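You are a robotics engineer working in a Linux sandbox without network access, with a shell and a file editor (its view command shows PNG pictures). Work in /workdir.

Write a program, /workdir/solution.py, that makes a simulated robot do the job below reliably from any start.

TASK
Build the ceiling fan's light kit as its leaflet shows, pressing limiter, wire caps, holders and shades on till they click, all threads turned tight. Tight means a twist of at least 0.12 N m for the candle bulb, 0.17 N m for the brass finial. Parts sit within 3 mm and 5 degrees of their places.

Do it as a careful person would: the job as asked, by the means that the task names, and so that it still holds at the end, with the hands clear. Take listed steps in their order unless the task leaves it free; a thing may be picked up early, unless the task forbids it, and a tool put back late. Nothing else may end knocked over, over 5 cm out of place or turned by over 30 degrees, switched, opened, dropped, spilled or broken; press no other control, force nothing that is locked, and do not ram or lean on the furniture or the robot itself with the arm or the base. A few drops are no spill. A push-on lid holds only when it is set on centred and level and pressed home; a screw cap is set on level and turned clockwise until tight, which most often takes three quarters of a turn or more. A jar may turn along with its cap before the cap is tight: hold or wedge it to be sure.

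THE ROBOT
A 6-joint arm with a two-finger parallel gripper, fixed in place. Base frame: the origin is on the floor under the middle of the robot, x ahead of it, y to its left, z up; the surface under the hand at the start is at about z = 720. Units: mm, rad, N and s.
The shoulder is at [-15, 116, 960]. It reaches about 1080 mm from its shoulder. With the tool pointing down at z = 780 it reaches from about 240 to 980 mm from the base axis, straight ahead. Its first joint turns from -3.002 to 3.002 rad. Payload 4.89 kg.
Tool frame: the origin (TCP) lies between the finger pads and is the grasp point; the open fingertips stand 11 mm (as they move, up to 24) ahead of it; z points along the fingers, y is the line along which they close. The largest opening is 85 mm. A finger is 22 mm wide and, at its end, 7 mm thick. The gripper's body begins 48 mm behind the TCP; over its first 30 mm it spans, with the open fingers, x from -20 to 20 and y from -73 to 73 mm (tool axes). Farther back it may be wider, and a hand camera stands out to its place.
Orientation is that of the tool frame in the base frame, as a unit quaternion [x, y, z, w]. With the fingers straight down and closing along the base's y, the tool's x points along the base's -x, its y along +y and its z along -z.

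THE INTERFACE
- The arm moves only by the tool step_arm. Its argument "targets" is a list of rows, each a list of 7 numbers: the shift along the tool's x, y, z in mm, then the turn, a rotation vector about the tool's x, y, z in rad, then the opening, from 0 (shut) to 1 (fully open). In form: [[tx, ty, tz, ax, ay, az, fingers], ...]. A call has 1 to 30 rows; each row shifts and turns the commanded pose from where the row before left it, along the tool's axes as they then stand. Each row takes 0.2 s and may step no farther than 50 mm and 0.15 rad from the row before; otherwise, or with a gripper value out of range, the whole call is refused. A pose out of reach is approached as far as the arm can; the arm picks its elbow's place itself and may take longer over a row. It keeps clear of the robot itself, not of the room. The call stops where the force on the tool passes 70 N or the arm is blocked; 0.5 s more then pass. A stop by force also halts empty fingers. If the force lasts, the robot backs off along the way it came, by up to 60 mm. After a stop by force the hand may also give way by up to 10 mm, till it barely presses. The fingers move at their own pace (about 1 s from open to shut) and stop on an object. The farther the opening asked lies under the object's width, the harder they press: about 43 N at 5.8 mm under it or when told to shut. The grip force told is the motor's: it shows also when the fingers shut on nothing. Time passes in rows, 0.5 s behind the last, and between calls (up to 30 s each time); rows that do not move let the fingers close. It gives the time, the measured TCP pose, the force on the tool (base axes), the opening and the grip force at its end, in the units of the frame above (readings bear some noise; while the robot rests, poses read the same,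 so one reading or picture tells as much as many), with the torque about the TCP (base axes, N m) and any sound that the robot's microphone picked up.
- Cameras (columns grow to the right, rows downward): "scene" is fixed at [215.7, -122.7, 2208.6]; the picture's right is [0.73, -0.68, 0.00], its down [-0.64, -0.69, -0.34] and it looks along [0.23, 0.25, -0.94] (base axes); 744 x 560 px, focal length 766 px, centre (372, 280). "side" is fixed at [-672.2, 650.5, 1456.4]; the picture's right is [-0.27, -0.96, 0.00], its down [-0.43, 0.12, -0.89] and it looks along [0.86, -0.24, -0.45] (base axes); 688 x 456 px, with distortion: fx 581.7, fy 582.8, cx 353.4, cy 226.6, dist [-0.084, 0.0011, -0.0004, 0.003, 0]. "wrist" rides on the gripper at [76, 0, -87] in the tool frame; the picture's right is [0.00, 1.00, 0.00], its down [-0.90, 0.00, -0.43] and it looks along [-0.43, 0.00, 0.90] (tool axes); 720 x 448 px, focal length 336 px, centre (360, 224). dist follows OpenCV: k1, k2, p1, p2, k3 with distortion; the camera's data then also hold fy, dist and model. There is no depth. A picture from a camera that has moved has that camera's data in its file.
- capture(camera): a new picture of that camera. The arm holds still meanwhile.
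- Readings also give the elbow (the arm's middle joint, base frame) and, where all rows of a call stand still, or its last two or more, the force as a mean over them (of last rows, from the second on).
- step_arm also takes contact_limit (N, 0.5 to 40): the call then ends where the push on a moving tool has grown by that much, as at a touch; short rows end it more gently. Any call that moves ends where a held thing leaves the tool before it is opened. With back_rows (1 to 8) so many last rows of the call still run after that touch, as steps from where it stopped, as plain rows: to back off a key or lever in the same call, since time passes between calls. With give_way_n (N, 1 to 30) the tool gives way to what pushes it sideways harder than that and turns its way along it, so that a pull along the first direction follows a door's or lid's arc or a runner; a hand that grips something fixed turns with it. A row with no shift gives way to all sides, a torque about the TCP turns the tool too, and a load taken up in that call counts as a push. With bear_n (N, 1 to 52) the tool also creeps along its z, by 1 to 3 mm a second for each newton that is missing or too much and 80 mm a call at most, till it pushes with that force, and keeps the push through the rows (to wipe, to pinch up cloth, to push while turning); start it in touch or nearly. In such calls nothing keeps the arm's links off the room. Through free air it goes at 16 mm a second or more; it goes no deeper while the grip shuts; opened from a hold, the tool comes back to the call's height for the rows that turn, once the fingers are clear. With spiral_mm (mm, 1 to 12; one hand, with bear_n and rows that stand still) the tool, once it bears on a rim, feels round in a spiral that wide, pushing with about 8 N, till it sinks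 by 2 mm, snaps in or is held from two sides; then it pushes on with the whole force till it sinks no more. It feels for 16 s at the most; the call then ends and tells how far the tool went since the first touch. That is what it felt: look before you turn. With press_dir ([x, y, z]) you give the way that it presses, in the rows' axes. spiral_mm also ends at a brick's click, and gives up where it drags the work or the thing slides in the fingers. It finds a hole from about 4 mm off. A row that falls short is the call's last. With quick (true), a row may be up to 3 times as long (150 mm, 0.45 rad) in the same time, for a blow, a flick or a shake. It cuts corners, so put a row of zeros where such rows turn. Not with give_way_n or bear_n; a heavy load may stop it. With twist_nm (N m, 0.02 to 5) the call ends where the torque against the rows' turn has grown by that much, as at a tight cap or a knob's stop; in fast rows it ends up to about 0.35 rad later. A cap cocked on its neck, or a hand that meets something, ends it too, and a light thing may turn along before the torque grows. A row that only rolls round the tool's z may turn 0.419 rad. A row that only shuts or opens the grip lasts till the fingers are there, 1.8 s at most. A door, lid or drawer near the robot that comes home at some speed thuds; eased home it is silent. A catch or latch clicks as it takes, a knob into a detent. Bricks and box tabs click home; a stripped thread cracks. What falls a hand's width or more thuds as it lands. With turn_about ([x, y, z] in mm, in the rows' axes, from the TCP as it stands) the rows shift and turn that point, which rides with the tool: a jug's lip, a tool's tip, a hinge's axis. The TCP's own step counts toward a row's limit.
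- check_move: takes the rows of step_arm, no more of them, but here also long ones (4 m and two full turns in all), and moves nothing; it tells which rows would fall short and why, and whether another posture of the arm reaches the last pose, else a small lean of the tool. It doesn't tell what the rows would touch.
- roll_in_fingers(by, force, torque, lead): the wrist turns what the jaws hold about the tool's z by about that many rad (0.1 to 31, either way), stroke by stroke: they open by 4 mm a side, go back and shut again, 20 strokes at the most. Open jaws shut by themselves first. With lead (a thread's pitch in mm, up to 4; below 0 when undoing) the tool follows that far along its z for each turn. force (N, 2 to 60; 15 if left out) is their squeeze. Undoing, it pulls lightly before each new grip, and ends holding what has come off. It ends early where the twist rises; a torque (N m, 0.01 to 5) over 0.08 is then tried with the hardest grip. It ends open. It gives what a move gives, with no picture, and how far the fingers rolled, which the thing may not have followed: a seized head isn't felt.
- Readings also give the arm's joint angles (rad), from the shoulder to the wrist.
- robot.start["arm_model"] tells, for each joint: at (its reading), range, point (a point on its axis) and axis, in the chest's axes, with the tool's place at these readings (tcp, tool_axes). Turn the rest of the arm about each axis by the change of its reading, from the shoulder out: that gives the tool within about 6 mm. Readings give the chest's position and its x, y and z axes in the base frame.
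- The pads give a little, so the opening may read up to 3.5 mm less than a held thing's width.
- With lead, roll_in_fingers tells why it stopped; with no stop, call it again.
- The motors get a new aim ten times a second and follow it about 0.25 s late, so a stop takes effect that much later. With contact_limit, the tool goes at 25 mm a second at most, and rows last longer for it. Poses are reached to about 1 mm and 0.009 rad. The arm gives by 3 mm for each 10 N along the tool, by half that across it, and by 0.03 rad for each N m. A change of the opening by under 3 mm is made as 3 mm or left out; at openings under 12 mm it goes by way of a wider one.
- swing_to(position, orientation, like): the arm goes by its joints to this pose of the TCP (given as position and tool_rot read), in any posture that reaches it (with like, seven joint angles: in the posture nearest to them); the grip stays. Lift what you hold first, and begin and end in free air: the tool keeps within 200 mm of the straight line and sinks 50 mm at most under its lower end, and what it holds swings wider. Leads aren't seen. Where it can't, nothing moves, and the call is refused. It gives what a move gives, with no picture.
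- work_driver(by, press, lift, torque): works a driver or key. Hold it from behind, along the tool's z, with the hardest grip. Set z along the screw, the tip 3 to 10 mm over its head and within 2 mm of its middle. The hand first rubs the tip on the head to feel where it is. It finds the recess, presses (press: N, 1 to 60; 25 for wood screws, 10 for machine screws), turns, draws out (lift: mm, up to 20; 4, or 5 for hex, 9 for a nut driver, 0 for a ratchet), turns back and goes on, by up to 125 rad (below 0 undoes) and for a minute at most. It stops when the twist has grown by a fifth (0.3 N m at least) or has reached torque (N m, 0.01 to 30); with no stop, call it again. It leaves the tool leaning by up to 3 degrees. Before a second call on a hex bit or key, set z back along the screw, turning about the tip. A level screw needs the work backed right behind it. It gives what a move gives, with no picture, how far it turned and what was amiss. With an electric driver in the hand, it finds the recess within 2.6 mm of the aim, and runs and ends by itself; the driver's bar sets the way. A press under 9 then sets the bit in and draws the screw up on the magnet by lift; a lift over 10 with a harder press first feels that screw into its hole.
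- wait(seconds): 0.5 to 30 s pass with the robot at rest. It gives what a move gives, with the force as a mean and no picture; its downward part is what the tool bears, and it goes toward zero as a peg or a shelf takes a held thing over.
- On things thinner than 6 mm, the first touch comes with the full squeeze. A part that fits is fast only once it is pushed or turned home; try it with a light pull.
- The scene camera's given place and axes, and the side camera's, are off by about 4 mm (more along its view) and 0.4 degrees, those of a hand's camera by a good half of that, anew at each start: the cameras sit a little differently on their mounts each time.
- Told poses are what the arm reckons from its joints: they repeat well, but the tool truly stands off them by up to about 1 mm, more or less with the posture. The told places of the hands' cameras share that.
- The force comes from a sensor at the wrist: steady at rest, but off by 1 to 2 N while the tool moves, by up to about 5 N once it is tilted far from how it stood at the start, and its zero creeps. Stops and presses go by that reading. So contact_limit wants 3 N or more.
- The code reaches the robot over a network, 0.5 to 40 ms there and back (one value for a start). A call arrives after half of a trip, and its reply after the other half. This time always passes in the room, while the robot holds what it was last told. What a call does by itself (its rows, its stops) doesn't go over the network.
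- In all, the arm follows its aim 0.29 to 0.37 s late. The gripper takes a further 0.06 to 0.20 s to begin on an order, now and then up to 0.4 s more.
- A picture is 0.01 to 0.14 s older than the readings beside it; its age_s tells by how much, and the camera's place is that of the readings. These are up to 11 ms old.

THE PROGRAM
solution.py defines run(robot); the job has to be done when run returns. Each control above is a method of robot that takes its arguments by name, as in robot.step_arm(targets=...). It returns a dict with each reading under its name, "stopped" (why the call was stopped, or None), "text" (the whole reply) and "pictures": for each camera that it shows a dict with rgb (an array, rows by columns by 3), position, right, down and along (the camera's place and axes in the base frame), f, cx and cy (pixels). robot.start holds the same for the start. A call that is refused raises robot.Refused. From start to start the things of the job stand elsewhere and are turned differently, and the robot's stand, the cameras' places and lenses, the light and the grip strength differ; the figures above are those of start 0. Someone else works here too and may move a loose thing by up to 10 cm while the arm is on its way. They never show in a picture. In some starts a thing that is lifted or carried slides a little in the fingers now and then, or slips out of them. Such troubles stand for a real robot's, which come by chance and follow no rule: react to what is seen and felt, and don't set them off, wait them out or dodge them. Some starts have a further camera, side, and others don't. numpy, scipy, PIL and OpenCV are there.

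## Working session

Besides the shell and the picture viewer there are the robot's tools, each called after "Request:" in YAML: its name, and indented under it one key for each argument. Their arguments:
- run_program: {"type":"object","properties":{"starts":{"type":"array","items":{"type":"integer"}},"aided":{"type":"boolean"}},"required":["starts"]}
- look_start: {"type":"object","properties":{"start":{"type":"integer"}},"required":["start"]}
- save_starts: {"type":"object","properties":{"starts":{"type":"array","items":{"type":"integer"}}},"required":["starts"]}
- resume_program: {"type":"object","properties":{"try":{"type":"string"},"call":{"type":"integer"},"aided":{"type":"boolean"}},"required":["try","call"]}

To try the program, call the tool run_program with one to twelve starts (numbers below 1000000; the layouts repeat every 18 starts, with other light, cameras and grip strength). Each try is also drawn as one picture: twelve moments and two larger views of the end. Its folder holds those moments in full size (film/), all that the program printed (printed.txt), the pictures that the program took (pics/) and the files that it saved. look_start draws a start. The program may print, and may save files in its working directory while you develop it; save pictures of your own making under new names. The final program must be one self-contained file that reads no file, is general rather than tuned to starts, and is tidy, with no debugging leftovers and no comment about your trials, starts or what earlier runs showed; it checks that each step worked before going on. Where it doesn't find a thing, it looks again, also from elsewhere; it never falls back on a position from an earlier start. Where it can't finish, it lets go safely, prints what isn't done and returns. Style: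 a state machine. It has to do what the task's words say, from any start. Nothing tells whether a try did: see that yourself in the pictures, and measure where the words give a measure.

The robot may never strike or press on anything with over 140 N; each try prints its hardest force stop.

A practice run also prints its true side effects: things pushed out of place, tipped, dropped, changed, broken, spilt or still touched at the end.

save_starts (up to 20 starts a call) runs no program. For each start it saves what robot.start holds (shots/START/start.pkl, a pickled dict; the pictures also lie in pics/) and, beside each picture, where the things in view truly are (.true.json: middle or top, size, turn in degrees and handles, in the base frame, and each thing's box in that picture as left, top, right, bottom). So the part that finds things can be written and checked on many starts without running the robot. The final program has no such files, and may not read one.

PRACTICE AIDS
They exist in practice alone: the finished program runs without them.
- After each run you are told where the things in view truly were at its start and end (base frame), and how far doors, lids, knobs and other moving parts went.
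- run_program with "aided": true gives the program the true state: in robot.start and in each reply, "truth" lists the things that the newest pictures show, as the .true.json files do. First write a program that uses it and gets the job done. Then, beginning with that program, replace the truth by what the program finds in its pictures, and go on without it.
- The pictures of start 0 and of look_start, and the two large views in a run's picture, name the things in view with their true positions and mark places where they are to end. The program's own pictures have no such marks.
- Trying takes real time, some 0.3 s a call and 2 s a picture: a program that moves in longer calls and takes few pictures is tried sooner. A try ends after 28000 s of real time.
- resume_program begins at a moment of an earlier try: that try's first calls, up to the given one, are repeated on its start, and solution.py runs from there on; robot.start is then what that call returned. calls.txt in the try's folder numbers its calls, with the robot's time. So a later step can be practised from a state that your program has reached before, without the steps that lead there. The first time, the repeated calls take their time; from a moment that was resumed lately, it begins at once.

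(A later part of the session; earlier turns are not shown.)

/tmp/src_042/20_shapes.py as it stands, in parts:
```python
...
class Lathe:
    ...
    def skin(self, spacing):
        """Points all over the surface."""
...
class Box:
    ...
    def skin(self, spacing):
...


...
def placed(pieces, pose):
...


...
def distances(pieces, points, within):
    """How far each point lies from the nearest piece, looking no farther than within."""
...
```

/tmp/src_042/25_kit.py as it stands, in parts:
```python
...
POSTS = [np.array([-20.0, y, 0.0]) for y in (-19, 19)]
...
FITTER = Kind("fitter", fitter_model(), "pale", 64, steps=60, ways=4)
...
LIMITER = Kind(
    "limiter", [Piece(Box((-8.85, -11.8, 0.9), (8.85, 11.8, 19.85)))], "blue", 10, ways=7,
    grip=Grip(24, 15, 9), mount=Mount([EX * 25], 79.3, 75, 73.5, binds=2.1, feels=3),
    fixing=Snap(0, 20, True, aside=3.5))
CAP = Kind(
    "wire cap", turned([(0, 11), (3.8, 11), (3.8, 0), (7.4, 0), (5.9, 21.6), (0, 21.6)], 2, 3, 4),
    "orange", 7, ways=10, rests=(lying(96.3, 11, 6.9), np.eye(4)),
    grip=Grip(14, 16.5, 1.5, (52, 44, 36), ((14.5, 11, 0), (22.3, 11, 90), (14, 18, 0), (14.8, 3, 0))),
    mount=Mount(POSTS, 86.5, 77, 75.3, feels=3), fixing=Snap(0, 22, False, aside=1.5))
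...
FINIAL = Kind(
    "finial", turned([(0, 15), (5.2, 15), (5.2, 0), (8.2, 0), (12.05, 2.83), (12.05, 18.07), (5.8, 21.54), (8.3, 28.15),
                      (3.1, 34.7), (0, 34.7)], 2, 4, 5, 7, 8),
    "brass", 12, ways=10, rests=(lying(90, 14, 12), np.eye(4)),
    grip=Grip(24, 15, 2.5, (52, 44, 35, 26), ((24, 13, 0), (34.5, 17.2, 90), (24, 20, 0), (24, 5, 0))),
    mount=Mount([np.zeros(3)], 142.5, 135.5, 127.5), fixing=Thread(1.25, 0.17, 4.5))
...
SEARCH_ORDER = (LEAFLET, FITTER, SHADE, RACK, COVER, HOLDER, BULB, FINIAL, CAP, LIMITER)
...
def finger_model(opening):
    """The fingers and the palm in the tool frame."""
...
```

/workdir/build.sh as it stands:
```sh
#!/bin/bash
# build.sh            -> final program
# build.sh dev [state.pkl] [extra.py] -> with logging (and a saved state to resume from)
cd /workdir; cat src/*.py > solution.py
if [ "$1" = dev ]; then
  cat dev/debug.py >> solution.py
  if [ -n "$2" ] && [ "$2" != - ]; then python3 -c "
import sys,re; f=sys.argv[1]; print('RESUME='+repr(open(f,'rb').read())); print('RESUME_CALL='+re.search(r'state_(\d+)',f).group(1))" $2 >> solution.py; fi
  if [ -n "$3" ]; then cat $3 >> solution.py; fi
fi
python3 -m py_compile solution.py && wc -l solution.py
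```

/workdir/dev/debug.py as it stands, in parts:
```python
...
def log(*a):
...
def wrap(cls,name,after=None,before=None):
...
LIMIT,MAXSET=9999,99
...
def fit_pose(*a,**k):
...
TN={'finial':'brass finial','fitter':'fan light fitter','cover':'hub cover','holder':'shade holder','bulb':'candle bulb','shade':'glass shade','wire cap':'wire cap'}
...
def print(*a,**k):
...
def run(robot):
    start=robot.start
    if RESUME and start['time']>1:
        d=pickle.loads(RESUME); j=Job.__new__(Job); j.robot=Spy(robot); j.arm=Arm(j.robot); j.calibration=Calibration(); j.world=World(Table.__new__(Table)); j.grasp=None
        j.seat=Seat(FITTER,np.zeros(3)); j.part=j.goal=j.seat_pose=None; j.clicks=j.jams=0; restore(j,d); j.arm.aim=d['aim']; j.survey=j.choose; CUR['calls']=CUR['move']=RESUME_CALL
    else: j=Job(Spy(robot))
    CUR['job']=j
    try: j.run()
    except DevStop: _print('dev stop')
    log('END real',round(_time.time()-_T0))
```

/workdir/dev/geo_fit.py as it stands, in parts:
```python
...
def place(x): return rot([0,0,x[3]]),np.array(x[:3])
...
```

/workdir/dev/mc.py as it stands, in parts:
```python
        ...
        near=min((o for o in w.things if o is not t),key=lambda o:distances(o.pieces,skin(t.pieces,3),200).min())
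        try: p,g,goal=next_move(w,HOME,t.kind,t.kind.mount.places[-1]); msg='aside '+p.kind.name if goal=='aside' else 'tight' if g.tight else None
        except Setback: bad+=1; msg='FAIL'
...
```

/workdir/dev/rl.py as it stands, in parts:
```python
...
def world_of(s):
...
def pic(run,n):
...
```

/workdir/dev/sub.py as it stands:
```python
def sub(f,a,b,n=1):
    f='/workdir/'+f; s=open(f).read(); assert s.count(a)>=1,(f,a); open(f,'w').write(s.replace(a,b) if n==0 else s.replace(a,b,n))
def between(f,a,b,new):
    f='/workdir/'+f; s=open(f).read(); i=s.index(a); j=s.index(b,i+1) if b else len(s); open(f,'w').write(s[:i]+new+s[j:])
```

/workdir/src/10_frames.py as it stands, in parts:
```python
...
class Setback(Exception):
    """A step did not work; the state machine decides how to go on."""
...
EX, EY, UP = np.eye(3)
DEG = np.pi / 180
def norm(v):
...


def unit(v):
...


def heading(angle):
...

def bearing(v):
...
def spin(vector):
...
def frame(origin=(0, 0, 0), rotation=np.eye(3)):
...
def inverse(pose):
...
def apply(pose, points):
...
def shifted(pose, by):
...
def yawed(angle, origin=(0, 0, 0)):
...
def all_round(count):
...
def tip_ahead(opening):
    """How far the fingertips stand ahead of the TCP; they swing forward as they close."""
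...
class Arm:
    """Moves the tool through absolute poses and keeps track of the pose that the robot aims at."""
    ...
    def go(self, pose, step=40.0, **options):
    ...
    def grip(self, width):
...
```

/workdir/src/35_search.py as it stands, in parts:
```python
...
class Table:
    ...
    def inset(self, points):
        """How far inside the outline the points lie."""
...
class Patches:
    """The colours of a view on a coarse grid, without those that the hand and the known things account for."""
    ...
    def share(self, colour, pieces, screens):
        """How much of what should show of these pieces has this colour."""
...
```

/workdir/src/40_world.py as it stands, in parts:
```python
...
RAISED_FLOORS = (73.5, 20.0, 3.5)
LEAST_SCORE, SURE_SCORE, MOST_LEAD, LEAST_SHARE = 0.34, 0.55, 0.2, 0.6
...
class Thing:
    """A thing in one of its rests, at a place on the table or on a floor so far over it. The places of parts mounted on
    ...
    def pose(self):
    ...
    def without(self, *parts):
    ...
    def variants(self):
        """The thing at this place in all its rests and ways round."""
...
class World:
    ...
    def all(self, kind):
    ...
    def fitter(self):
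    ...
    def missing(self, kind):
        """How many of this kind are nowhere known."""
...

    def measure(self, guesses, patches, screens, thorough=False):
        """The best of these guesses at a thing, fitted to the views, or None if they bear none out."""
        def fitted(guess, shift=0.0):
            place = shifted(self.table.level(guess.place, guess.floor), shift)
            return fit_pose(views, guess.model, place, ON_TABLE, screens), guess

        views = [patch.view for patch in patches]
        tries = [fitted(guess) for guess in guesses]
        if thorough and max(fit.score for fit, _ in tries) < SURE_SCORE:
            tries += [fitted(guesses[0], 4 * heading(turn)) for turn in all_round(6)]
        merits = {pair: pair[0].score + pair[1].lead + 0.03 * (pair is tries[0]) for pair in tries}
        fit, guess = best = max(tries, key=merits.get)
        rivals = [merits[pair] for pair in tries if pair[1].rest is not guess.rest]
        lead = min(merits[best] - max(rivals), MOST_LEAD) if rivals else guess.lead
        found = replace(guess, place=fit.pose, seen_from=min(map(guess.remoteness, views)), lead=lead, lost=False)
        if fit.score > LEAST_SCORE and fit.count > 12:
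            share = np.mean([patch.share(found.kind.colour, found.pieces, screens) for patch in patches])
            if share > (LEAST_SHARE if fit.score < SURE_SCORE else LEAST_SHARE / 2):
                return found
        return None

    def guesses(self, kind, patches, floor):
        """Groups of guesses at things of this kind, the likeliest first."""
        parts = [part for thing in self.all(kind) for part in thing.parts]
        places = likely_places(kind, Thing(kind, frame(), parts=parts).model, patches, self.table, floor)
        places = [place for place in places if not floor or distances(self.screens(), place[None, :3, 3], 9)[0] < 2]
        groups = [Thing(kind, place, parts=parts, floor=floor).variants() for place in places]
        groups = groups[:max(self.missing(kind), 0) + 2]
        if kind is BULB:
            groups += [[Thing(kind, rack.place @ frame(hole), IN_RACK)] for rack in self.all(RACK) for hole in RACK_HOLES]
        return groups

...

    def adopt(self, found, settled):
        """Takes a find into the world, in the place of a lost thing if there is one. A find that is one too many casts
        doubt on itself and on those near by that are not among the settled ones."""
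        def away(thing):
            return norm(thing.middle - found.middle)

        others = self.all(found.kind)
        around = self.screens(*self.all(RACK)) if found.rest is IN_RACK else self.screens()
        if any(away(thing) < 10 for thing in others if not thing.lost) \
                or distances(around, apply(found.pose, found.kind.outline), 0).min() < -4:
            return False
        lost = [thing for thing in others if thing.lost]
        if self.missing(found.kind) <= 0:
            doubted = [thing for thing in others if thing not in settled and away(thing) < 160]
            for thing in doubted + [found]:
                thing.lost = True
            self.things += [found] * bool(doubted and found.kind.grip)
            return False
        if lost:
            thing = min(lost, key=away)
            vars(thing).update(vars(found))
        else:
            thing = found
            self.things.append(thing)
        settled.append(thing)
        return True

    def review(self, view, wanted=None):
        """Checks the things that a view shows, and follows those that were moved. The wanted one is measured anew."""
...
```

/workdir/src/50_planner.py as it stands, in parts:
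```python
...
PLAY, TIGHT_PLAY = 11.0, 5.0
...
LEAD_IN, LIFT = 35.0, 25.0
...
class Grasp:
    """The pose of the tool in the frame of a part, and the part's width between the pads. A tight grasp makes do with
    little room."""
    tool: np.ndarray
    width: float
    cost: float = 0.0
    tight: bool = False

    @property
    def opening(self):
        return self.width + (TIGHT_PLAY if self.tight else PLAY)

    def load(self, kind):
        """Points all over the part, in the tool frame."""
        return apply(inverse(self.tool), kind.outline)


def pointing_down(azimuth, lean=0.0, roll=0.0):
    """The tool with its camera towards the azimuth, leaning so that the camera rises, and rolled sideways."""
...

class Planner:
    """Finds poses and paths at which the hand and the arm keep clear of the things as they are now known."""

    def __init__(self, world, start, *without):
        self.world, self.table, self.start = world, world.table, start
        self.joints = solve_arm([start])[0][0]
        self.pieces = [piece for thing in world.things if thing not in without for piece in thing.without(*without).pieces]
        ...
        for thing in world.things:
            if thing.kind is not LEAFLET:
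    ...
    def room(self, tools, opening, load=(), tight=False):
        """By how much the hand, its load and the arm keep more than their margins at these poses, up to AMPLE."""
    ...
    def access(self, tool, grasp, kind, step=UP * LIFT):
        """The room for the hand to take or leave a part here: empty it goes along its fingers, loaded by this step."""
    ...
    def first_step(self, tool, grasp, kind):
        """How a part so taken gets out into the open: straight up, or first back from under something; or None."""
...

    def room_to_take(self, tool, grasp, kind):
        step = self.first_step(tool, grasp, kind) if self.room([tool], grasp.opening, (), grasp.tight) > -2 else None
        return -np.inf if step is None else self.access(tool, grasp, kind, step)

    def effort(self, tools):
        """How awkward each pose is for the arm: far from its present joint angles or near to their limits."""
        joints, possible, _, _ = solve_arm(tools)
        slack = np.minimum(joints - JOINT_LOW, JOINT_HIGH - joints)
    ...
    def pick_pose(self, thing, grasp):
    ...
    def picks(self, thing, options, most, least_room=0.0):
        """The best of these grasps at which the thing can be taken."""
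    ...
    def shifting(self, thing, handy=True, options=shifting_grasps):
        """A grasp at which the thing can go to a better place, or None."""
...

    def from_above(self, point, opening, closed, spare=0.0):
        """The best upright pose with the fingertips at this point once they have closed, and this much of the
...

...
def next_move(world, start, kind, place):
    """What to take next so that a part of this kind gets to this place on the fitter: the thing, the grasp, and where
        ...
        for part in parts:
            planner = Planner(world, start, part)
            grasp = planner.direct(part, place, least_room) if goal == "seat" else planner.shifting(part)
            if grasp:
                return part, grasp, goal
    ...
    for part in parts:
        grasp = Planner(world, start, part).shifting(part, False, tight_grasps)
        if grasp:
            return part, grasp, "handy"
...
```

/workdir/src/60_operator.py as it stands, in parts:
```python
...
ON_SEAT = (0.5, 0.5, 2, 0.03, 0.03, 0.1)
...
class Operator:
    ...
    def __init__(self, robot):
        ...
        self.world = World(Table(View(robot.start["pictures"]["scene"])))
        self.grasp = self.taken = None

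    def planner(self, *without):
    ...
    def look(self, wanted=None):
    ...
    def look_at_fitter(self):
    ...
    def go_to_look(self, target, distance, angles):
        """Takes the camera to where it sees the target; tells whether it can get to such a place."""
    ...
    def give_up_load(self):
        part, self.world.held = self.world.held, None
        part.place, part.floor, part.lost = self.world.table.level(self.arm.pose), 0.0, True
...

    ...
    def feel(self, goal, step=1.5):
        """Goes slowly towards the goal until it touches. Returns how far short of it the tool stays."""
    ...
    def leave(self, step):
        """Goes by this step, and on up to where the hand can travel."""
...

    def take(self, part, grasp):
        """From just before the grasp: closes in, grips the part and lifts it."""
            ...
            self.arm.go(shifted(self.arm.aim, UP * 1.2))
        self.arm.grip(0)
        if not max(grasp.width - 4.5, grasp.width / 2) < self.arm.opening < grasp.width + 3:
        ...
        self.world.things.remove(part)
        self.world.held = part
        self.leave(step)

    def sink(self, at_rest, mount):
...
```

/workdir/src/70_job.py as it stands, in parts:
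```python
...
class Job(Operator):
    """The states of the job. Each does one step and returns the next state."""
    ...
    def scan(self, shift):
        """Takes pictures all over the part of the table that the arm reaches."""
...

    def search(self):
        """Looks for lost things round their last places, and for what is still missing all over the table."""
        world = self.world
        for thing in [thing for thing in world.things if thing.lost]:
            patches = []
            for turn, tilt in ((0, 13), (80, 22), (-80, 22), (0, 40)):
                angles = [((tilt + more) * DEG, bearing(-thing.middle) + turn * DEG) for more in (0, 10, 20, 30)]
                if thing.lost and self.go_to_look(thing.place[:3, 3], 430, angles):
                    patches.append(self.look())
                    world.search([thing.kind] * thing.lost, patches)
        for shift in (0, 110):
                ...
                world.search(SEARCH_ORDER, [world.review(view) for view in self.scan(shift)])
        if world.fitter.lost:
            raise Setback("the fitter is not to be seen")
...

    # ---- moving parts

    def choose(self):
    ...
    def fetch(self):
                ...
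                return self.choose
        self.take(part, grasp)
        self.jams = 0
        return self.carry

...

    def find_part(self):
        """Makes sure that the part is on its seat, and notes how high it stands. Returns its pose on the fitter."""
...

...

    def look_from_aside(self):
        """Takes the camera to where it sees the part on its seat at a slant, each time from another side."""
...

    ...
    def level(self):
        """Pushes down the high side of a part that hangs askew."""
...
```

```bash
cd /workdir && python3 - <<'E'
exec(open('dev/sub.py').read())
between('src/50_planner.py','    """The pose of the tool in the frame of a part','    def load','''    """The pose of the tool in the frame of a part, and the part's width between the pads. A tight grasp makes do with
    little room. With a push, which is a step along the tool's axes, the shut fingers only push the part."""
    tool: np.ndarray
    width: float
    cost: float = 0.0
    tight: bool = False
    push: np.ndarray = None

    @property
    def opening(self):
        return self.width and self.width + (TIGHT_PLAY if self.tight else PLAY)

''')
sub('src/50_planner.py','''class Planner:
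''','''def pushes(thing, step, cost):
    """Ways to push a part by this step, which is given in the frame of its place."""
    way, outline, fingers = unit(step), skin(thing.model, thing.kind.height / 6), finger_model(0)
    middle, backs = apply(thing.rest, thing.kind.middle), np.arange(6, 70, 1.5)
    for azimuth, lean, aside, low in itertools.product(all_round(8), (0, 25, 45, 60), (0, 6, -6), (2.5, 1.2 * middle[2])):
        rotation = pointing_down(bearing(way) + azimuth, lean * DEG)
        corner = middle * (1, 1, 0) + np.cross(UP, way) * aside + UP * low
        tool = frame(corner - rotation @ (-11 * bool(lean), 0, tip_ahead(0)), rotation)
        gaps = distances(fingers, apply(inverse(tool), outline + backs[:, None, None] * way).reshape(-1, 3), 2.5)
        clear = gaps.reshape(len(backs), -1).min(1) >= 2.5
        if clear.any():
            tool = inverse(thing.rest) @ shifted(tool, -way * backs[clear.argmax()])
            yield Grasp(tool, 0, cost + lean / 30 + abs(aside) / 4 + low / 5, True, (step + 3 * way) @ rotation)


class Planner:
''')
sub('src/50_planner.py','''    def room_to_take(self, tool, grasp, kind):
        step = self.first_step(tool, grasp, kind) if self.room([tool], grasp.opening, (), grasp.tight) > -2 else None
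        return -np.inf if step is None else self.access(tool, grasp, kind, step)
''','''    def room_to_take(self, tool, grasp, kind):
        """The room for the hand to take a part at this pose, or to push it."""
        if self.room([tool], grasp.opening, (), grasp.tight) < -2:
            return -np.inf
        step = self.first_step(tool, grasp, kind) if grasp.push is None else tool[:3, :3] @ grasp.push
        return -np.inf if step is None else self.access(tool, grasp, kind, step)
''')
sub('src/50_planner.py','''    def from_above(self''','''    def pushing(self, thing):
        """A way to push the thing out to where it has more room, or None."""
        def openness(step):
            way = np.concatenate([outline + step * share for share in np.linspace(0.2, 1, 7)])
            if distances(self.pieces, way, 0).min() < -0.5 or self.table.inset(way).min() < 15:
                return -np.inf
            return distances(self.pieces, thing.middle + step + np.outer((10, 35, 60), UP), 60).mean()

        outline = skin(thing.pieces, thing.kind.height / 6) + UP * 2.5
        steps = [heading(turn) * length for turn in all_round(16) for length in (18, 35, 55)]
        gains = np.array([openness(step) for step in steps]) - openness(np.zeros(3))
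        for k in np.argsort(-gains)[:8]:
            if gains[k] > 3:
                for grasp in self.picks(thing, list(pushes(thing, steps[k] @ thing.place[:3, :3], 0)), 1):
                    return grasp
        return None

    def from_above(self''')
sub('src/50_planner.py','''        grasp = Planner(world, start, part).shifting(part, False, tight_grasps)
''','''        planner = Planner(world, start, part)
        grasp = planner.shifting(part, False, tight_grasps) or planner.pushing(part)
''')
sub('src/50_planner.py','def pushes(thing, step, cost):','def pushes(thing, step):')
sub('src/50_planner.py','Grasp(tool, 0, cost + lean','Grasp(tool, 0, lean')
sub('src/50_planner.py','thing.place[:3, :3], 0)), 1)','thing.place[:3, :3])), 1)')
sub('dev/mc.py',"'tight' if g.tight else None","f'push {g.push}' if g.push is not None else 'tight' if g.tight else None")
E
export OMP_NUM_THREADS=1 OPENBLAS_NUM_THREADS=1
(python3 dev/mc.py 0 0 n 164 187 188 244 267 > /tmp/a.txt & python3 dev/mc.py 0 0 n 500 524 552 594 774 285 > /tmp/b.txt; wait); cat /tmp/a.txt /tmp/b.txt
python3 - <<'E'
exec(open('dev/rl.py').read())
s=pickle.load(open('runs/042_start14/state_114.pkl','rb'))
v,w,g,d=pic('041_start18',41); w.held=None; w.search([CAP],[Patches(v,w.table)],floor=73.5); t0=time.time()
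p,g,goal=next_move(w,s['aim'],CAP,POSTS[0]); T=inverse(w.fitter.place)@p.pose@g.tool; print(g.width,g.cost,g.tight,goal,time.time()-t0,Planner(w,s['aim'],p).room_to_take(p.pose@g.tool,g,CAP),T,T[:3,:3]@g.push)
E
```

```text
164 layout 9 wire cap FAIL gap 6 fitter r 705 9s
187 layout 9 finial FAIL gap 7 fitter r 729 10s
188 layout 7 wire cap push [  0.01 -58.    -0.01] gap 28 fitter r 639 5s
244 layout 17 wire cap FAIL gap 27 fitter r 726 9s
267 layout 9 bulb push [ -0.04 -58.     0.04] gap 19 fitter r 609 6s
5 cases 3 bad
500 layout 12 bulb FAIL gap 10 fitter r 704 12s
524 layout 1 wire cap push [ 0. 58. -0.] gap 27 fitter r 689 5s
552 layout 0 wire cap push [ -0. -58.   0.] gap 10 fitter r 477 6s
594 layout 9 finial push [-52.57  -0.   -24.51] gap 6 fitter r 730 6s
774 layout 12 finial FAIL gap 8 fitter r 670 11s
285 layout 13 limiter FAIL gap 80 bulb r 1076 0s
6 cases 3 badTraceback (most recent call last):
  File "<stdin>", line 4, in <module>
  File "/workdir/src/50_planner.py", line 348, in next_move
    raise Setback(f"no {kind.name} can be taken")
Setback: no wire cap can be taken
```

```bash
cd /workdir && cat > /tmp/p.py <<'E'
exec(open('dev/rl.py').read())
np.set_printoptions(precision=1)
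s=pickle.load(open('runs/042_start14/state_114.pkl','rb'))
v,w,g,d=pic('041_start18',41); w.held=None; w.search([CAP],[Patches(v,w.table)],floor=73.5); t=w.all(CAP)[0]; F=w.fitter.place
print(apply(inverse(F)@t.pose,np.array([[0,0,0],[0,0,21.6]])))
P=Planner(w,s['aim'],t); outline = skin(t.pieces, t.kind.height / 6) + UP * 2.5
print('start',distances(P.pieces,outline,3).min())
for a in range(120,250,15):
    step=F[:3,:3]@heading(a*DEG)*18
    way = np.concatenate([outline + step * share for share in np.linspace(0.2, 1, 7)])
    G=list(pushes(t,step@t.place[:3,:3])); R=[P.room_to_take(P.pick_pose(t,g),g,CAP) for g in G]; R0=[P.room([P.pick_pose(t,g)],0,(),True) for g in G]
    k=np.argmax(R0); T=inverse(F)@P.pick_pose(t,G[k])
    print(a,round(distances(P.pieces,way,3).min(),1),round(distances(P.pieces, t.middle + step + np.outer((10, 35, 60), UP), 60).mean()),len(G),np.sort(R)[-3:],np.sort(R0)[-3:],T[:3,2],apply(T,UP*tip_ahead(0)))
E
python3 /tmp/p.py
```

```text
[[-25.7 -10.5  81.3]
 [-16.9   9.1  79. ]]
start 0.7071067811865476
120 -2.1 18 192 [-0.   0.4  1.1] [1.5 1.5 1.6] [ 0.  0. -1.] [-12.2 -28.4  81.5]
135 -2.0 21 192 [-0.   0.1  0.6] [1.  1.5 2.2] [ 0.9  0.  -0.5] [ -2. -23.  91.]
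150 -1.0 24 192 [-1.5 -1.   0. ] [0.  0.3 0.9] [ 0.8  0.2 -0.5] [ 14.8 -24.   85.2]
165 1.0 26 192 [-inf -inf -inf] [-2.5 -2.4 -2.1] [ 0.6  0.4 -0.7] [ 3.   4.7 89.3]
180 2.0 27 192 [-inf -inf -1.9] [-2.4 -2.3 -1.9] [ 0.   0.7 -0.7] [-3.3  1.  89.3]
195 2.0 28 192 [-inf -inf -inf] [-2.4 -2.1 -2. ] [-0.4 -0.6 -0.7] [-4.9 -2.1 89.3]
210 2.0 28 192 [-inf -1.9 -1.5] [-2.3 -1.9 -1.5] [-0.1 -0.4 -0.9] [-0.9  9.8 80.3]
225 1.0 26 192 [-inf -inf -1.9] [-2.5 -2.5 -1.9] [ 0.5 -0.5 -0.7] [ 2.3  3.3 89.3]
240 -0.5 23 192 [-inf  -2.  -2.] [-2.5 -2.  -2. ] [ 0.  0. -1.] [-1.8 20.9 81.5]
```

```bash
cd /workdir && python3 - <<'E'
exec(open('dev/sub.py').read())
sub('src/50_planner.py','np.arange(6, 70, 1.5)','np.arange(5, 70, 1.0)')
sub('src/50_planner.py','''    for azimuth, lean, aside, low in itertools.product(all_round(8), (0, 25, 45, 60), (0, 6, -6), (2.5, 1.2 * middle[2])):''',
'''    for azimuth, lean, aside, low in itertools.product(all_round(8), (0, 25, 45, 60), (0, 7, -7, 13, -13), (2.5, 1.3 * middle[2])):''')
sub('src/50_planner.py','.reshape(-1, 3), 2.5)','.reshape(-1, 3), 1.0)')
sub('src/50_planner.py','''        clear = gaps.reshape(len(backs), -1).min(1) >= 2.5
        if clear.any():''','''        clear = gaps.reshape(len(backs), -1).min(1) >= 1.0
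        if clear.any() and not clear[0]:''')
sub('src/50_planner.py','np.arange(5, 70, 1.0)','np.arange(-3, 70, 1.0)')
sub('src/50_planner.py','(step + 3 * way) @ rotation','(step + 1.5 * way) @ rotation')
sub('src/50_planner.py','for length in (18, 35, 55)','for length in (9, 20, 45)')
sub('src/50_planner.py','''        for k in np.argsort(-gains)[:8]:
            if gains[k] > 3:
''','''        for k in np.argsort(-gains):
            if gains[k] > 3:
''')
E
cat > dev/mc2.py <<'E'
# Monte Carlo: cap lying on the plate
exec(open('/workdir/dev/rl.py').read())
L=pickle.load(open('dev/layouts.pkl','rb')); HOME=frame((400,350,1050),pointing_down(np.pi)); np.set_printoptions(precision=0)
for seed in range(*map(int,sys.argv[1:3])):
    rng=np.random.default_rng(seed); s=rng.choice(sorted(L)); w=world_of(L[s]); F=w.fitter
    w.things=[t for t in w.things if t.kind not in (CAP,LIMITER)]; F.parts.append(Thing(LIMITER,frame((25,0,73.5))))
    if seed%2: F.parts.append(Thing(CAP,frame(POSTS[seed//2%2]+UP*75.3)))
    while 1:
        q=np.r_[rng.uniform(-45,15),rng.uniform(-45,45),73.5]; t=Thing(CAP,F.place@yawed(rng.uniform(0,7),q),CAP.rests[0],floor=73.5)
        if norm(q[:2])<43 and distances(F.pieces,skin(t.pieces,2)+UP*1.2,3).min()>0: break
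    w.things.append(t); t0=time.time()
    try: p,g,goal=next_move(w,HOME,CAP,POSTS[1-seed//2%2]); msg='aside' if goal=='aside' else f'push {norm(g.push):.0f}' if g.push is not None else 'tight' if g.tight else goal
    except Setback: msg='FAIL'
    print(seed,q[:2],msg,'%.0fs'%(time.time()-t0),flush=True)
E
export OMP_NUM_THREADS=1 OPENBLAS_NUM_THREADS=1; (timeout 500 python3 dev/mc2.py 0 20 > /tmp/a.txt & timeout 500 python3 dev/mc2.py 20 40 > /tmp/b.txt; wait); cat /tmp/a.txt /tmp/b.txt | tr '\n' ';'
python3 - <<'E'
exec(open('dev/rl.py').read())
s=pickle.load(open('runs/042_start14/state_114.pkl','rb'))
v,w,g,d=pic('041_start18',41); w.held=None; w.search([CAP],[Patches(v,w.table)],floor=73.5); t0=time.time()
p,g,goal=next_move(w,s['aim'],CAP,POSTS[0]); T=inverse(w.fitter.place)@p.pose@g.tool; print(g.width,g.cost,g.tight,goal,time.time()-t0,Planner(w,s['aim'],p).room_to_take(p.pose@g.tool,g,CAP),T,T[:3,:3]@g.push)
E
```

```text
0 [ 4. 37.] handy 0s;1 [ 12. -32.] tight 1s;2 [-27.  28.] tight 3s;3 [-39.  -6.] handy 1s;4 [ -9. -11.] tight 2s;5 [13. 36.] tight 2s;6 [14. 29.] tight 2s;7 [ 4. 27.] push 47 12s;8 [-23. -35.] tight 3s;9 [-28.   9.] tight 2s;10 [ 0. 29.] push 46 4s;11 [  7. -33.] tight 2s;12 [ 12. -28.] tight 3s;13 [ 6. 28.] tight 3s;14 [ -0. -39.] handy 0s;15 [-24.  -4.] push 46 4s;16 [-19. -37.] handy 0s;17 [-35.   5.] tight 2s;18 [ -2. -20.] tight 2s;19 [ 10. -41.] tight 3s;20 [-17. -34.] tight 3s;21 [-35.  13.] tight 2s;22 [  5. -40.] tight 4s;23 [ -7. -33.] tight 2s;24 [-21.   7.] push 46 4s;25 [  2. -34.] handy 0s;26 [-35.   5.] tight 2s;27 [-26. -34.] handy 0s;28 [ 8. 24.] push 47 3s;29 [-15.   2.] FAIL 12s;30 [-19. -37.] handy 0s;31 [ -4. -41.] tight 3s;32 [-11. -11.] tight 2s;33 [-11.  37.] handy 0s;34 [ 10. -35.] tight 2s;35 [-17.  39.] tight 2s;36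 [-21.  35.] handy 0s;37 [ -5. -39.] handy 0s;38 [-30.  20.] tight 3s;39 [ 3. 24.] push 47 10s;0 6.549706184176735 True handy 6.439046621322632 0.6797064829936351 [[  0.67  -0.33   0.67 -23.92]
 [ -0.23  -0.95  -0.23 -13.67]
 [  0.71  -0.    -0.71 107.01]
 [  0.     0.     0.     1.  ]] [-43.95  15.19  -0.02]
```

```bash
cd /workdir && python3 - <<'E'
exec(open('dev/sub.py').read())
between('src/50_planner.py','def pushes(','class Planner:','''def pushes(thing, step):
    """Ways to push a part by this step, which is given in the frame of its place."""
    way, outline, fingers = unit(step), skin(thing.model, thing.kind.height / 6), finger_model(0)
    middle, backs = apply(thing.rest, thing.kind.middle), np.arange(-3, 70)
    for azimuth, lean, aside, low in itertools.product(
            all_round(8), (0, 25, 45, 60), (0, 7, -7, 13, -13), (2.5, 1.3 * middle[2])):
        rotation = pointing_down(bearing(way) + azimuth, lean * DEG)
        corner = middle * (1, 1, 0) + np.cross(UP, way) * aside + UP * low
        tool = frame(corner - rotation @ (-11 * bool(lean), 0, tip_ahead(0)), rotation)
        points = apply(inverse(tool), outline + backs[:, None, None] * way)
        clear = (distances(fingers, points.reshape(-1, 3), 1) >= 1).reshape(len(backs), -1).all(1)
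        if clear.any() and not clear[0]:
            tool = inverse(thing.rest) @ shifted(tool, -way * backs[clear.argmax()])
            yield Grasp(tool, 0, lean / 30 + abs(aside) / 4 + low / 5, True, step @ rotation)


''')
between('src/50_planner.py','    def pushing(self','    def from_above','''    def pushing(self, thing):
        """A way to push the thing out to where it has more room, if possible not off its floor; or None."""
        def openness(step):
            way = np.concatenate([outline + step * share for share in np.linspace(0.2, 1, 7)])
            if distances(self.pieces, way, 0).min() < -0.5 or self.table.inset(way).min() < 15:
                return -np.inf
            return distances(self.pieces, thing.middle + step + np.outer((10, 35, 60), UP), 60).mean()

        outline = skin(thing.pieces, thing.kind.height / 6) + UP * 2.5
        steps = [heading(turn) * length for turn in all_round(16) for length in (10, 22, 45)]
        steps = [step for step in steps if openness(step) > openness(np.zeros(3)) + 3]
        steps.sort(key=lambda step: (not self.world.bears(shifted(thing.place, 1.2 * step), thing.floor), -openness(step)))
        return next((grasp for step in steps
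                     for grasp in self.picks(thing, list(pushes(thing, step @ thing.place[:3, :3])), 1)), None)

''')
sub('src/40_world.py','''        places = [place for place in places if not floor or distances(self.screens(), place[None, :3, 3], 9)[0] < 2]
        groups = [Thing(kind, place, parts=parts, floor=floor).variants() for place in places]
        groups = groups[:max(self.missing(kind), 0) + 2]
''','''        places = [place for place in places if self.bears(place, floor)][:max(self.missing(kind), 0) + 2]
        groups = [Thing(kind, place, parts=parts, floor=floor).variants() for place in places]
''')
sub('src/40_world.py','''    def measure(self''','''    def bears(self, place, floor):
        """Whether there is something to lie on at this place and floor."""
        tops = [piece for thing in self.things if thing.floor < floor and not thing.lost for piece in thing.pieces]
        return not floor or distances(tops, self.table.level(place, floor)[None, :3, 3], 9)[0] < 2

    def measure(self''')
sub('src/40_world.py','''    def adopt(self''','''    def search_again(self, kinds, patches):
        """Looks for what is missing; the parts with a colour of their own also on top of other things."""
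        self.search([kind for kind in kinds if self.missing(kind) > 0], patches)
        for kind, floor in itertools.product((LIMITER, CAP, FINIAL), RAISED_FLOORS):
            if kind in kinds and self.missing(kind) > 0:
                self.search([kind], patches, floor=floor)

    def adopt(self''')
between('src/60_operator.py','    def take(self','        self.arm.grip(0)','''    def close_in(self, part, grasp):
        """Goes from just before the grasp to the grasp. Returns the pose that it aimed at."""
        tool = self.planner().pick_pose(part, grasp)
        self.arm.go(shifted(tool, -tool[:3, 2] * LEAD_IN))
        if self.feel(tool, step=2.5) > 3.5:
            raise Setback(f"the fingers met something over the {part.kind.name}")
        if self.arm.reading["stopped"]:
            self.arm.go(shifted(self.arm.aim, UP * 1.2))
        return tool

    def push_out(self, part, grasp):
        step = self.close_in(part, grasp)[:3, :3] @ grasp.push
        self.feel(shifted(self.arm.aim, step))
        part.place, part.lost = shifted(part.place, step), True
        self.leave(UP * LIFT)

    def take(self, part, grasp):
        """Grips the part and lifts it."""
        tool = self.close_in(part, grasp)
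''')
sub('src/60_operator.py','''        self.world.held = part
        self.leave(step)''','''        self.world.held = part
        step = self.planner().first_step(tool, grasp, part.kind)
        self.leave(UP * LIFT if step is None else step)''')
sub('src/70_job.py','''        self.take(part, grasp)
        self.jams = 0''','''        if grasp.push is not None:
            self.push_out(part, grasp)
            return self.choose
        self.take(part, grasp)
        self.jams = 0''')
between('src/70_job.py','    def search(self','        if world.fitter.lost:','''    def search(self):
        """Looks for lost things round their last places, and for what is still missing all over the table."""
        world = self.world
        for thing in [thing for thing in world.things if thing.lost]:
            self.look_round(thing)
        for shift in (0, 110):
            if any(world.missing(kind) > 0 for kind in (FITTER, self.seat.kind)) or not self.seat.plans \\
                    and any(world.missing(kind) > 0 for kind in SEARCH_ORDER):
                world.search_again(SEARCH_ORDER, [world.review(view) for view in self.scan(shift)])
''')
sub('src/70_job.py','''    # ---- moving parts
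''','''    def look_round(self, thing):
        """Looks from several sides at the place where a lost thing was last."""
        patches = []
        for turn, tilt in ((0, 13), (80, 22), (-80, 22), (0, 40), (150, 15), (-110, 35), (110, 35)):
            angles = [((tilt + more) * DEG, bearing(-thing.middle) + turn * DEG) for more in (0, 10, 20, 30)]
            if thing.lost and self.go_to_look(thing.place[:3, 3], 430, angles):
                patches.append(self.look())
                if thing.lost and self.fell_on_seat(thing, patches[-1]):
                    return
                self.world.search_again([thing.kind], patches)

    def fell_on_seat(self, thing, patch):
        """Finds out whether a part that slipped out of the fingers has fallen onto its seat; if so, it is left there."""
        seat, fitter = self.seat, self.world.fitter
        if thing.kind is not seat.kind or seat.part or fitter.lost or not self.slipped:
            return False
        fit, screens = self.fit_on_seat(patch.view, Thing(seat.kind, frame()))
        if fit.score < SURE_SCORE or not self.on_seat(fit) \\
                or patch.share(seat.kind.colour, placed(seat.kind.pieces, fit.pose), screens) < LEAST_SHARE:
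            return False
        seat.part, seat.fixed, seat.misses = Thing(seat.kind, frame()), not seat.kind.fixing, 1
        self.note_part(fit)
        fitter.parts.append(seat.part)
        self.world.things.remove(thing)
        return True

    # ---- moving parts
''')
between('src/70_job.py','    def find_part(self','    def look_from_aside','''    def fit_on_seat(self, view, part):
        """The best fit of the part on its seat, and the pieces that may hide it there."""
        def best_fit(tilts):
            guesses = [fitter.place @ frame(seat.place + UP * z, spin(tilt) @ part.place[:3, :3])
                       for z in np.arange(mount.home, mount.rest + mount.binds, 3.5) for tilt in tilts]
            return max((fit_pose([view], seat.kind.pieces, guess, ON_SEAT, screens) for guess in guesses), key=score_of)

        seat, fitter, mount = self.seat, self.world.fitter, self.seat.kind.mount
        screens = self.world.screens(fitter) + fitter.without(part).pieces
        fit = best_fit([np.zeros(3)])
        if fit.score < (LEAST_SCORE if seat.fixed else SURE_SCORE):
            askew = best_fit([heading(turn) * tilt * DEG for turn in all_round(8) for tilt in (8, 16)])
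            fit = askew if askew.score > fit.score + 0.1 else fit
        return fit, screens

    def on_seat(self, fit):
        foot = apply(inverse(self.world.fitter.place), fit.pose[:3, 3])
        return fit.score > LEAST_SCORE and fit.count >= 12 and norm((foot - self.seat.place)[:2]) < 4

    def note_part(self, fit):
        """Notes how high the part stands on its seat, and how it leans. Returns its pose on the fitter."""
        seat, pose = self.seat, inverse(self.world.fitter.place) @ fit.pose
        seat.part.place = frame(seat.place + UP * pose[2, 3], seat.part.place[:3, :3])
        seat.slant, seat.misses = pose[:3, 2] * (1, 1, 0), 0
        return pose

    def find_part(self):
        """Makes sure that the part is on its seat. Returns its pose on the fitter."""
        seat = self.seat
        fit = self.fit_on_seat(self.look_at_fitter().view, seat.part)[0]
        if self.on_seat(fit):
            return self.note_part(fit)
        if fit.count < 12:
            raise Setback("its seat is hidden")
        seat.misses += 1
        if seat.misses < 3:
            raise Setback("it is not to be seen on its seat")
        self.world.fitter.parts.remove(seat.part)
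        seat.part, seat.slant, seat.misses = None, np.zeros(3), 0
        raise Setback("it is not on its seat")

''')
sub('src/70_job.py',"seat.part, seat.fixed, seat.misses = Thing(seat.kind, frame()), not seat.kind.fixing, 1","seat.part, seat.fixed = Thing(seat.kind, frame()), not seat.kind.fixing")
sub('src/70_job.py',"if thing.kind is not seat.kind or seat.part or fitter.lost or not self.slipped:","if thing is not self.dropped or thing.kind is not seat.kind or seat.part or fitter.lost:")
sub('src/60_operator.py',"self.grasp = self.taken = None","self.grasp = self.taken = self.dropped = None")
sub('src/60_operator.py',"part, self.world.held = self.world.held, None","part = self.dropped = self.world.held\n        self.world.held = None")
sub('dev/debug.py',"j.grasp=None\n","j.grasp=j.dropped=None\n")
E
grep -n "def search" -A22 src/70_job.py | head -24
```

```text
93:    def search(self):
94-        """Looks for lost things round their last places, and for what is still missing all over the table."""
95-        world = self.world
96-        for thing in [thing for thing in world.things if thing.lost]:
97-            self.look_round(thing)
98-        for shift in (0, 110):
99-            if any(world.missing(kind) > 0 for kind in (FITTER, self.seat.kind)) or not self.seat.plans \
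100-                    and any(world.missing(kind) > 0 for kind in SEARCH_ORDER):
101-                world.search_again(SEARCH_ORDER, [world.review(view) for view in self.scan(shift)])
102-        if world.fitter.lost:
103-            raise Setback("the fitter is not to be seen")
104-        world.things = [thing for thing in world.things if not thing.lost]
105-        if not (world.held or self.seat.part or world.all(self.seat.kind)):
106-            self.seat.setbacks += MOST_SETBACKS // 2
107-            raise Setback("it is not to be seen")
108-        return self.carry if world.held else self.choose
109-
110-    def look_round(self, thing):
111-        """Looks from several sides at the place where a lost thing was last."""
112-        patches = []
113-        for turn, tilt in ((0, 13), (80, 22), (-80, 22), (0, 40), (150, 15), (-110, 35), (110, 35)):
114-            angles = [((tilt + more) * DEG, bearing(-thing.middle) + turn * DEG) for more in (0, 10, 20, 30)]
115-            if thing.lost and self.go_to_look(thing.place[:3, 3], 430, angles):
```

```bash
cd /workdir; cat > dev/slip.py <<'E'
LIMIT=5000; MAXSET=8
TN['limiter']='wattage limiter'
_follow=Arm.follow
def _slip_follow(arm,poses,rest=0,**o):
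    j=CUR['job']; poses=list(poses)
    rng=CUR.setdefault('rng',np.random.default_rng(int(arm.robot.start['pictures']['wrist']['rgb'].sum())))
    if j and j.world.held and j.world.held.kind in DROPS and len(poses)>3 and o.get('contact_limit')!=4 and getattr(j.seat,'drops',0)<PER_SEAT and rng.random()<CHANCE:
        j.seat.drops=getattr(j.seat,'drops',0)+1; k=rng.integers(1,len(poses)-1); real=arm.robot
        class R:
            n=0
            def step_arm(s,targets,**kw):
                for row in targets:
                    if k<=s.n<k+3: row[6]=min((j.grasp.width+5)/85,1)
                    s.n+=1
                return real.step_arm(targets=targets,**kw)
        P=poses[k]@inverse(j.grasp.tool); log('   DROP',j.world.held.kind.name,'foot',P[:3,3]-UP*720,'from seat',round(norm((P[:3,3]-apply(j.world.fitter.place,j.seat.place))[:2])))
        arm.robot=R()
        try: return _follow(arm,poses,rest+9,**o)
        finally: arm.robot=real
    return _follow(arm,poses,rest,**o)
Arm.follow=_slip_follow
_sv=Job.survey
def _survey(j):
    r=_sv(j); j.seats=[s for s in j.seats if s.kind in KEEP]; return r
Job.survey=_survey
wrap(Job,'fell_on_seat',after=lambda j,r,b,*a:r and log('   FELL ON SEAT',j.seat.part.place[2,3],norm(j.seat.slant)/DEG))
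wrap(Job,'choose',after=lambda j,r,b:r.__name__=='fetch' and (j.grasp.tight or j.part.floor) and log('   TIGHT',j.grasp.push,j.part.floor))
E
cat dev/slip.py > /tmp/s.py; echo "DROPS=KEEP=(LIMITER,CAP,COVER,FINIAL); CHANCE=0.4; PER_SEAT=2" >> /tmp/s.py; ./build.sh dev - /tmp/s.py
```

```text
2274 solution.py
```

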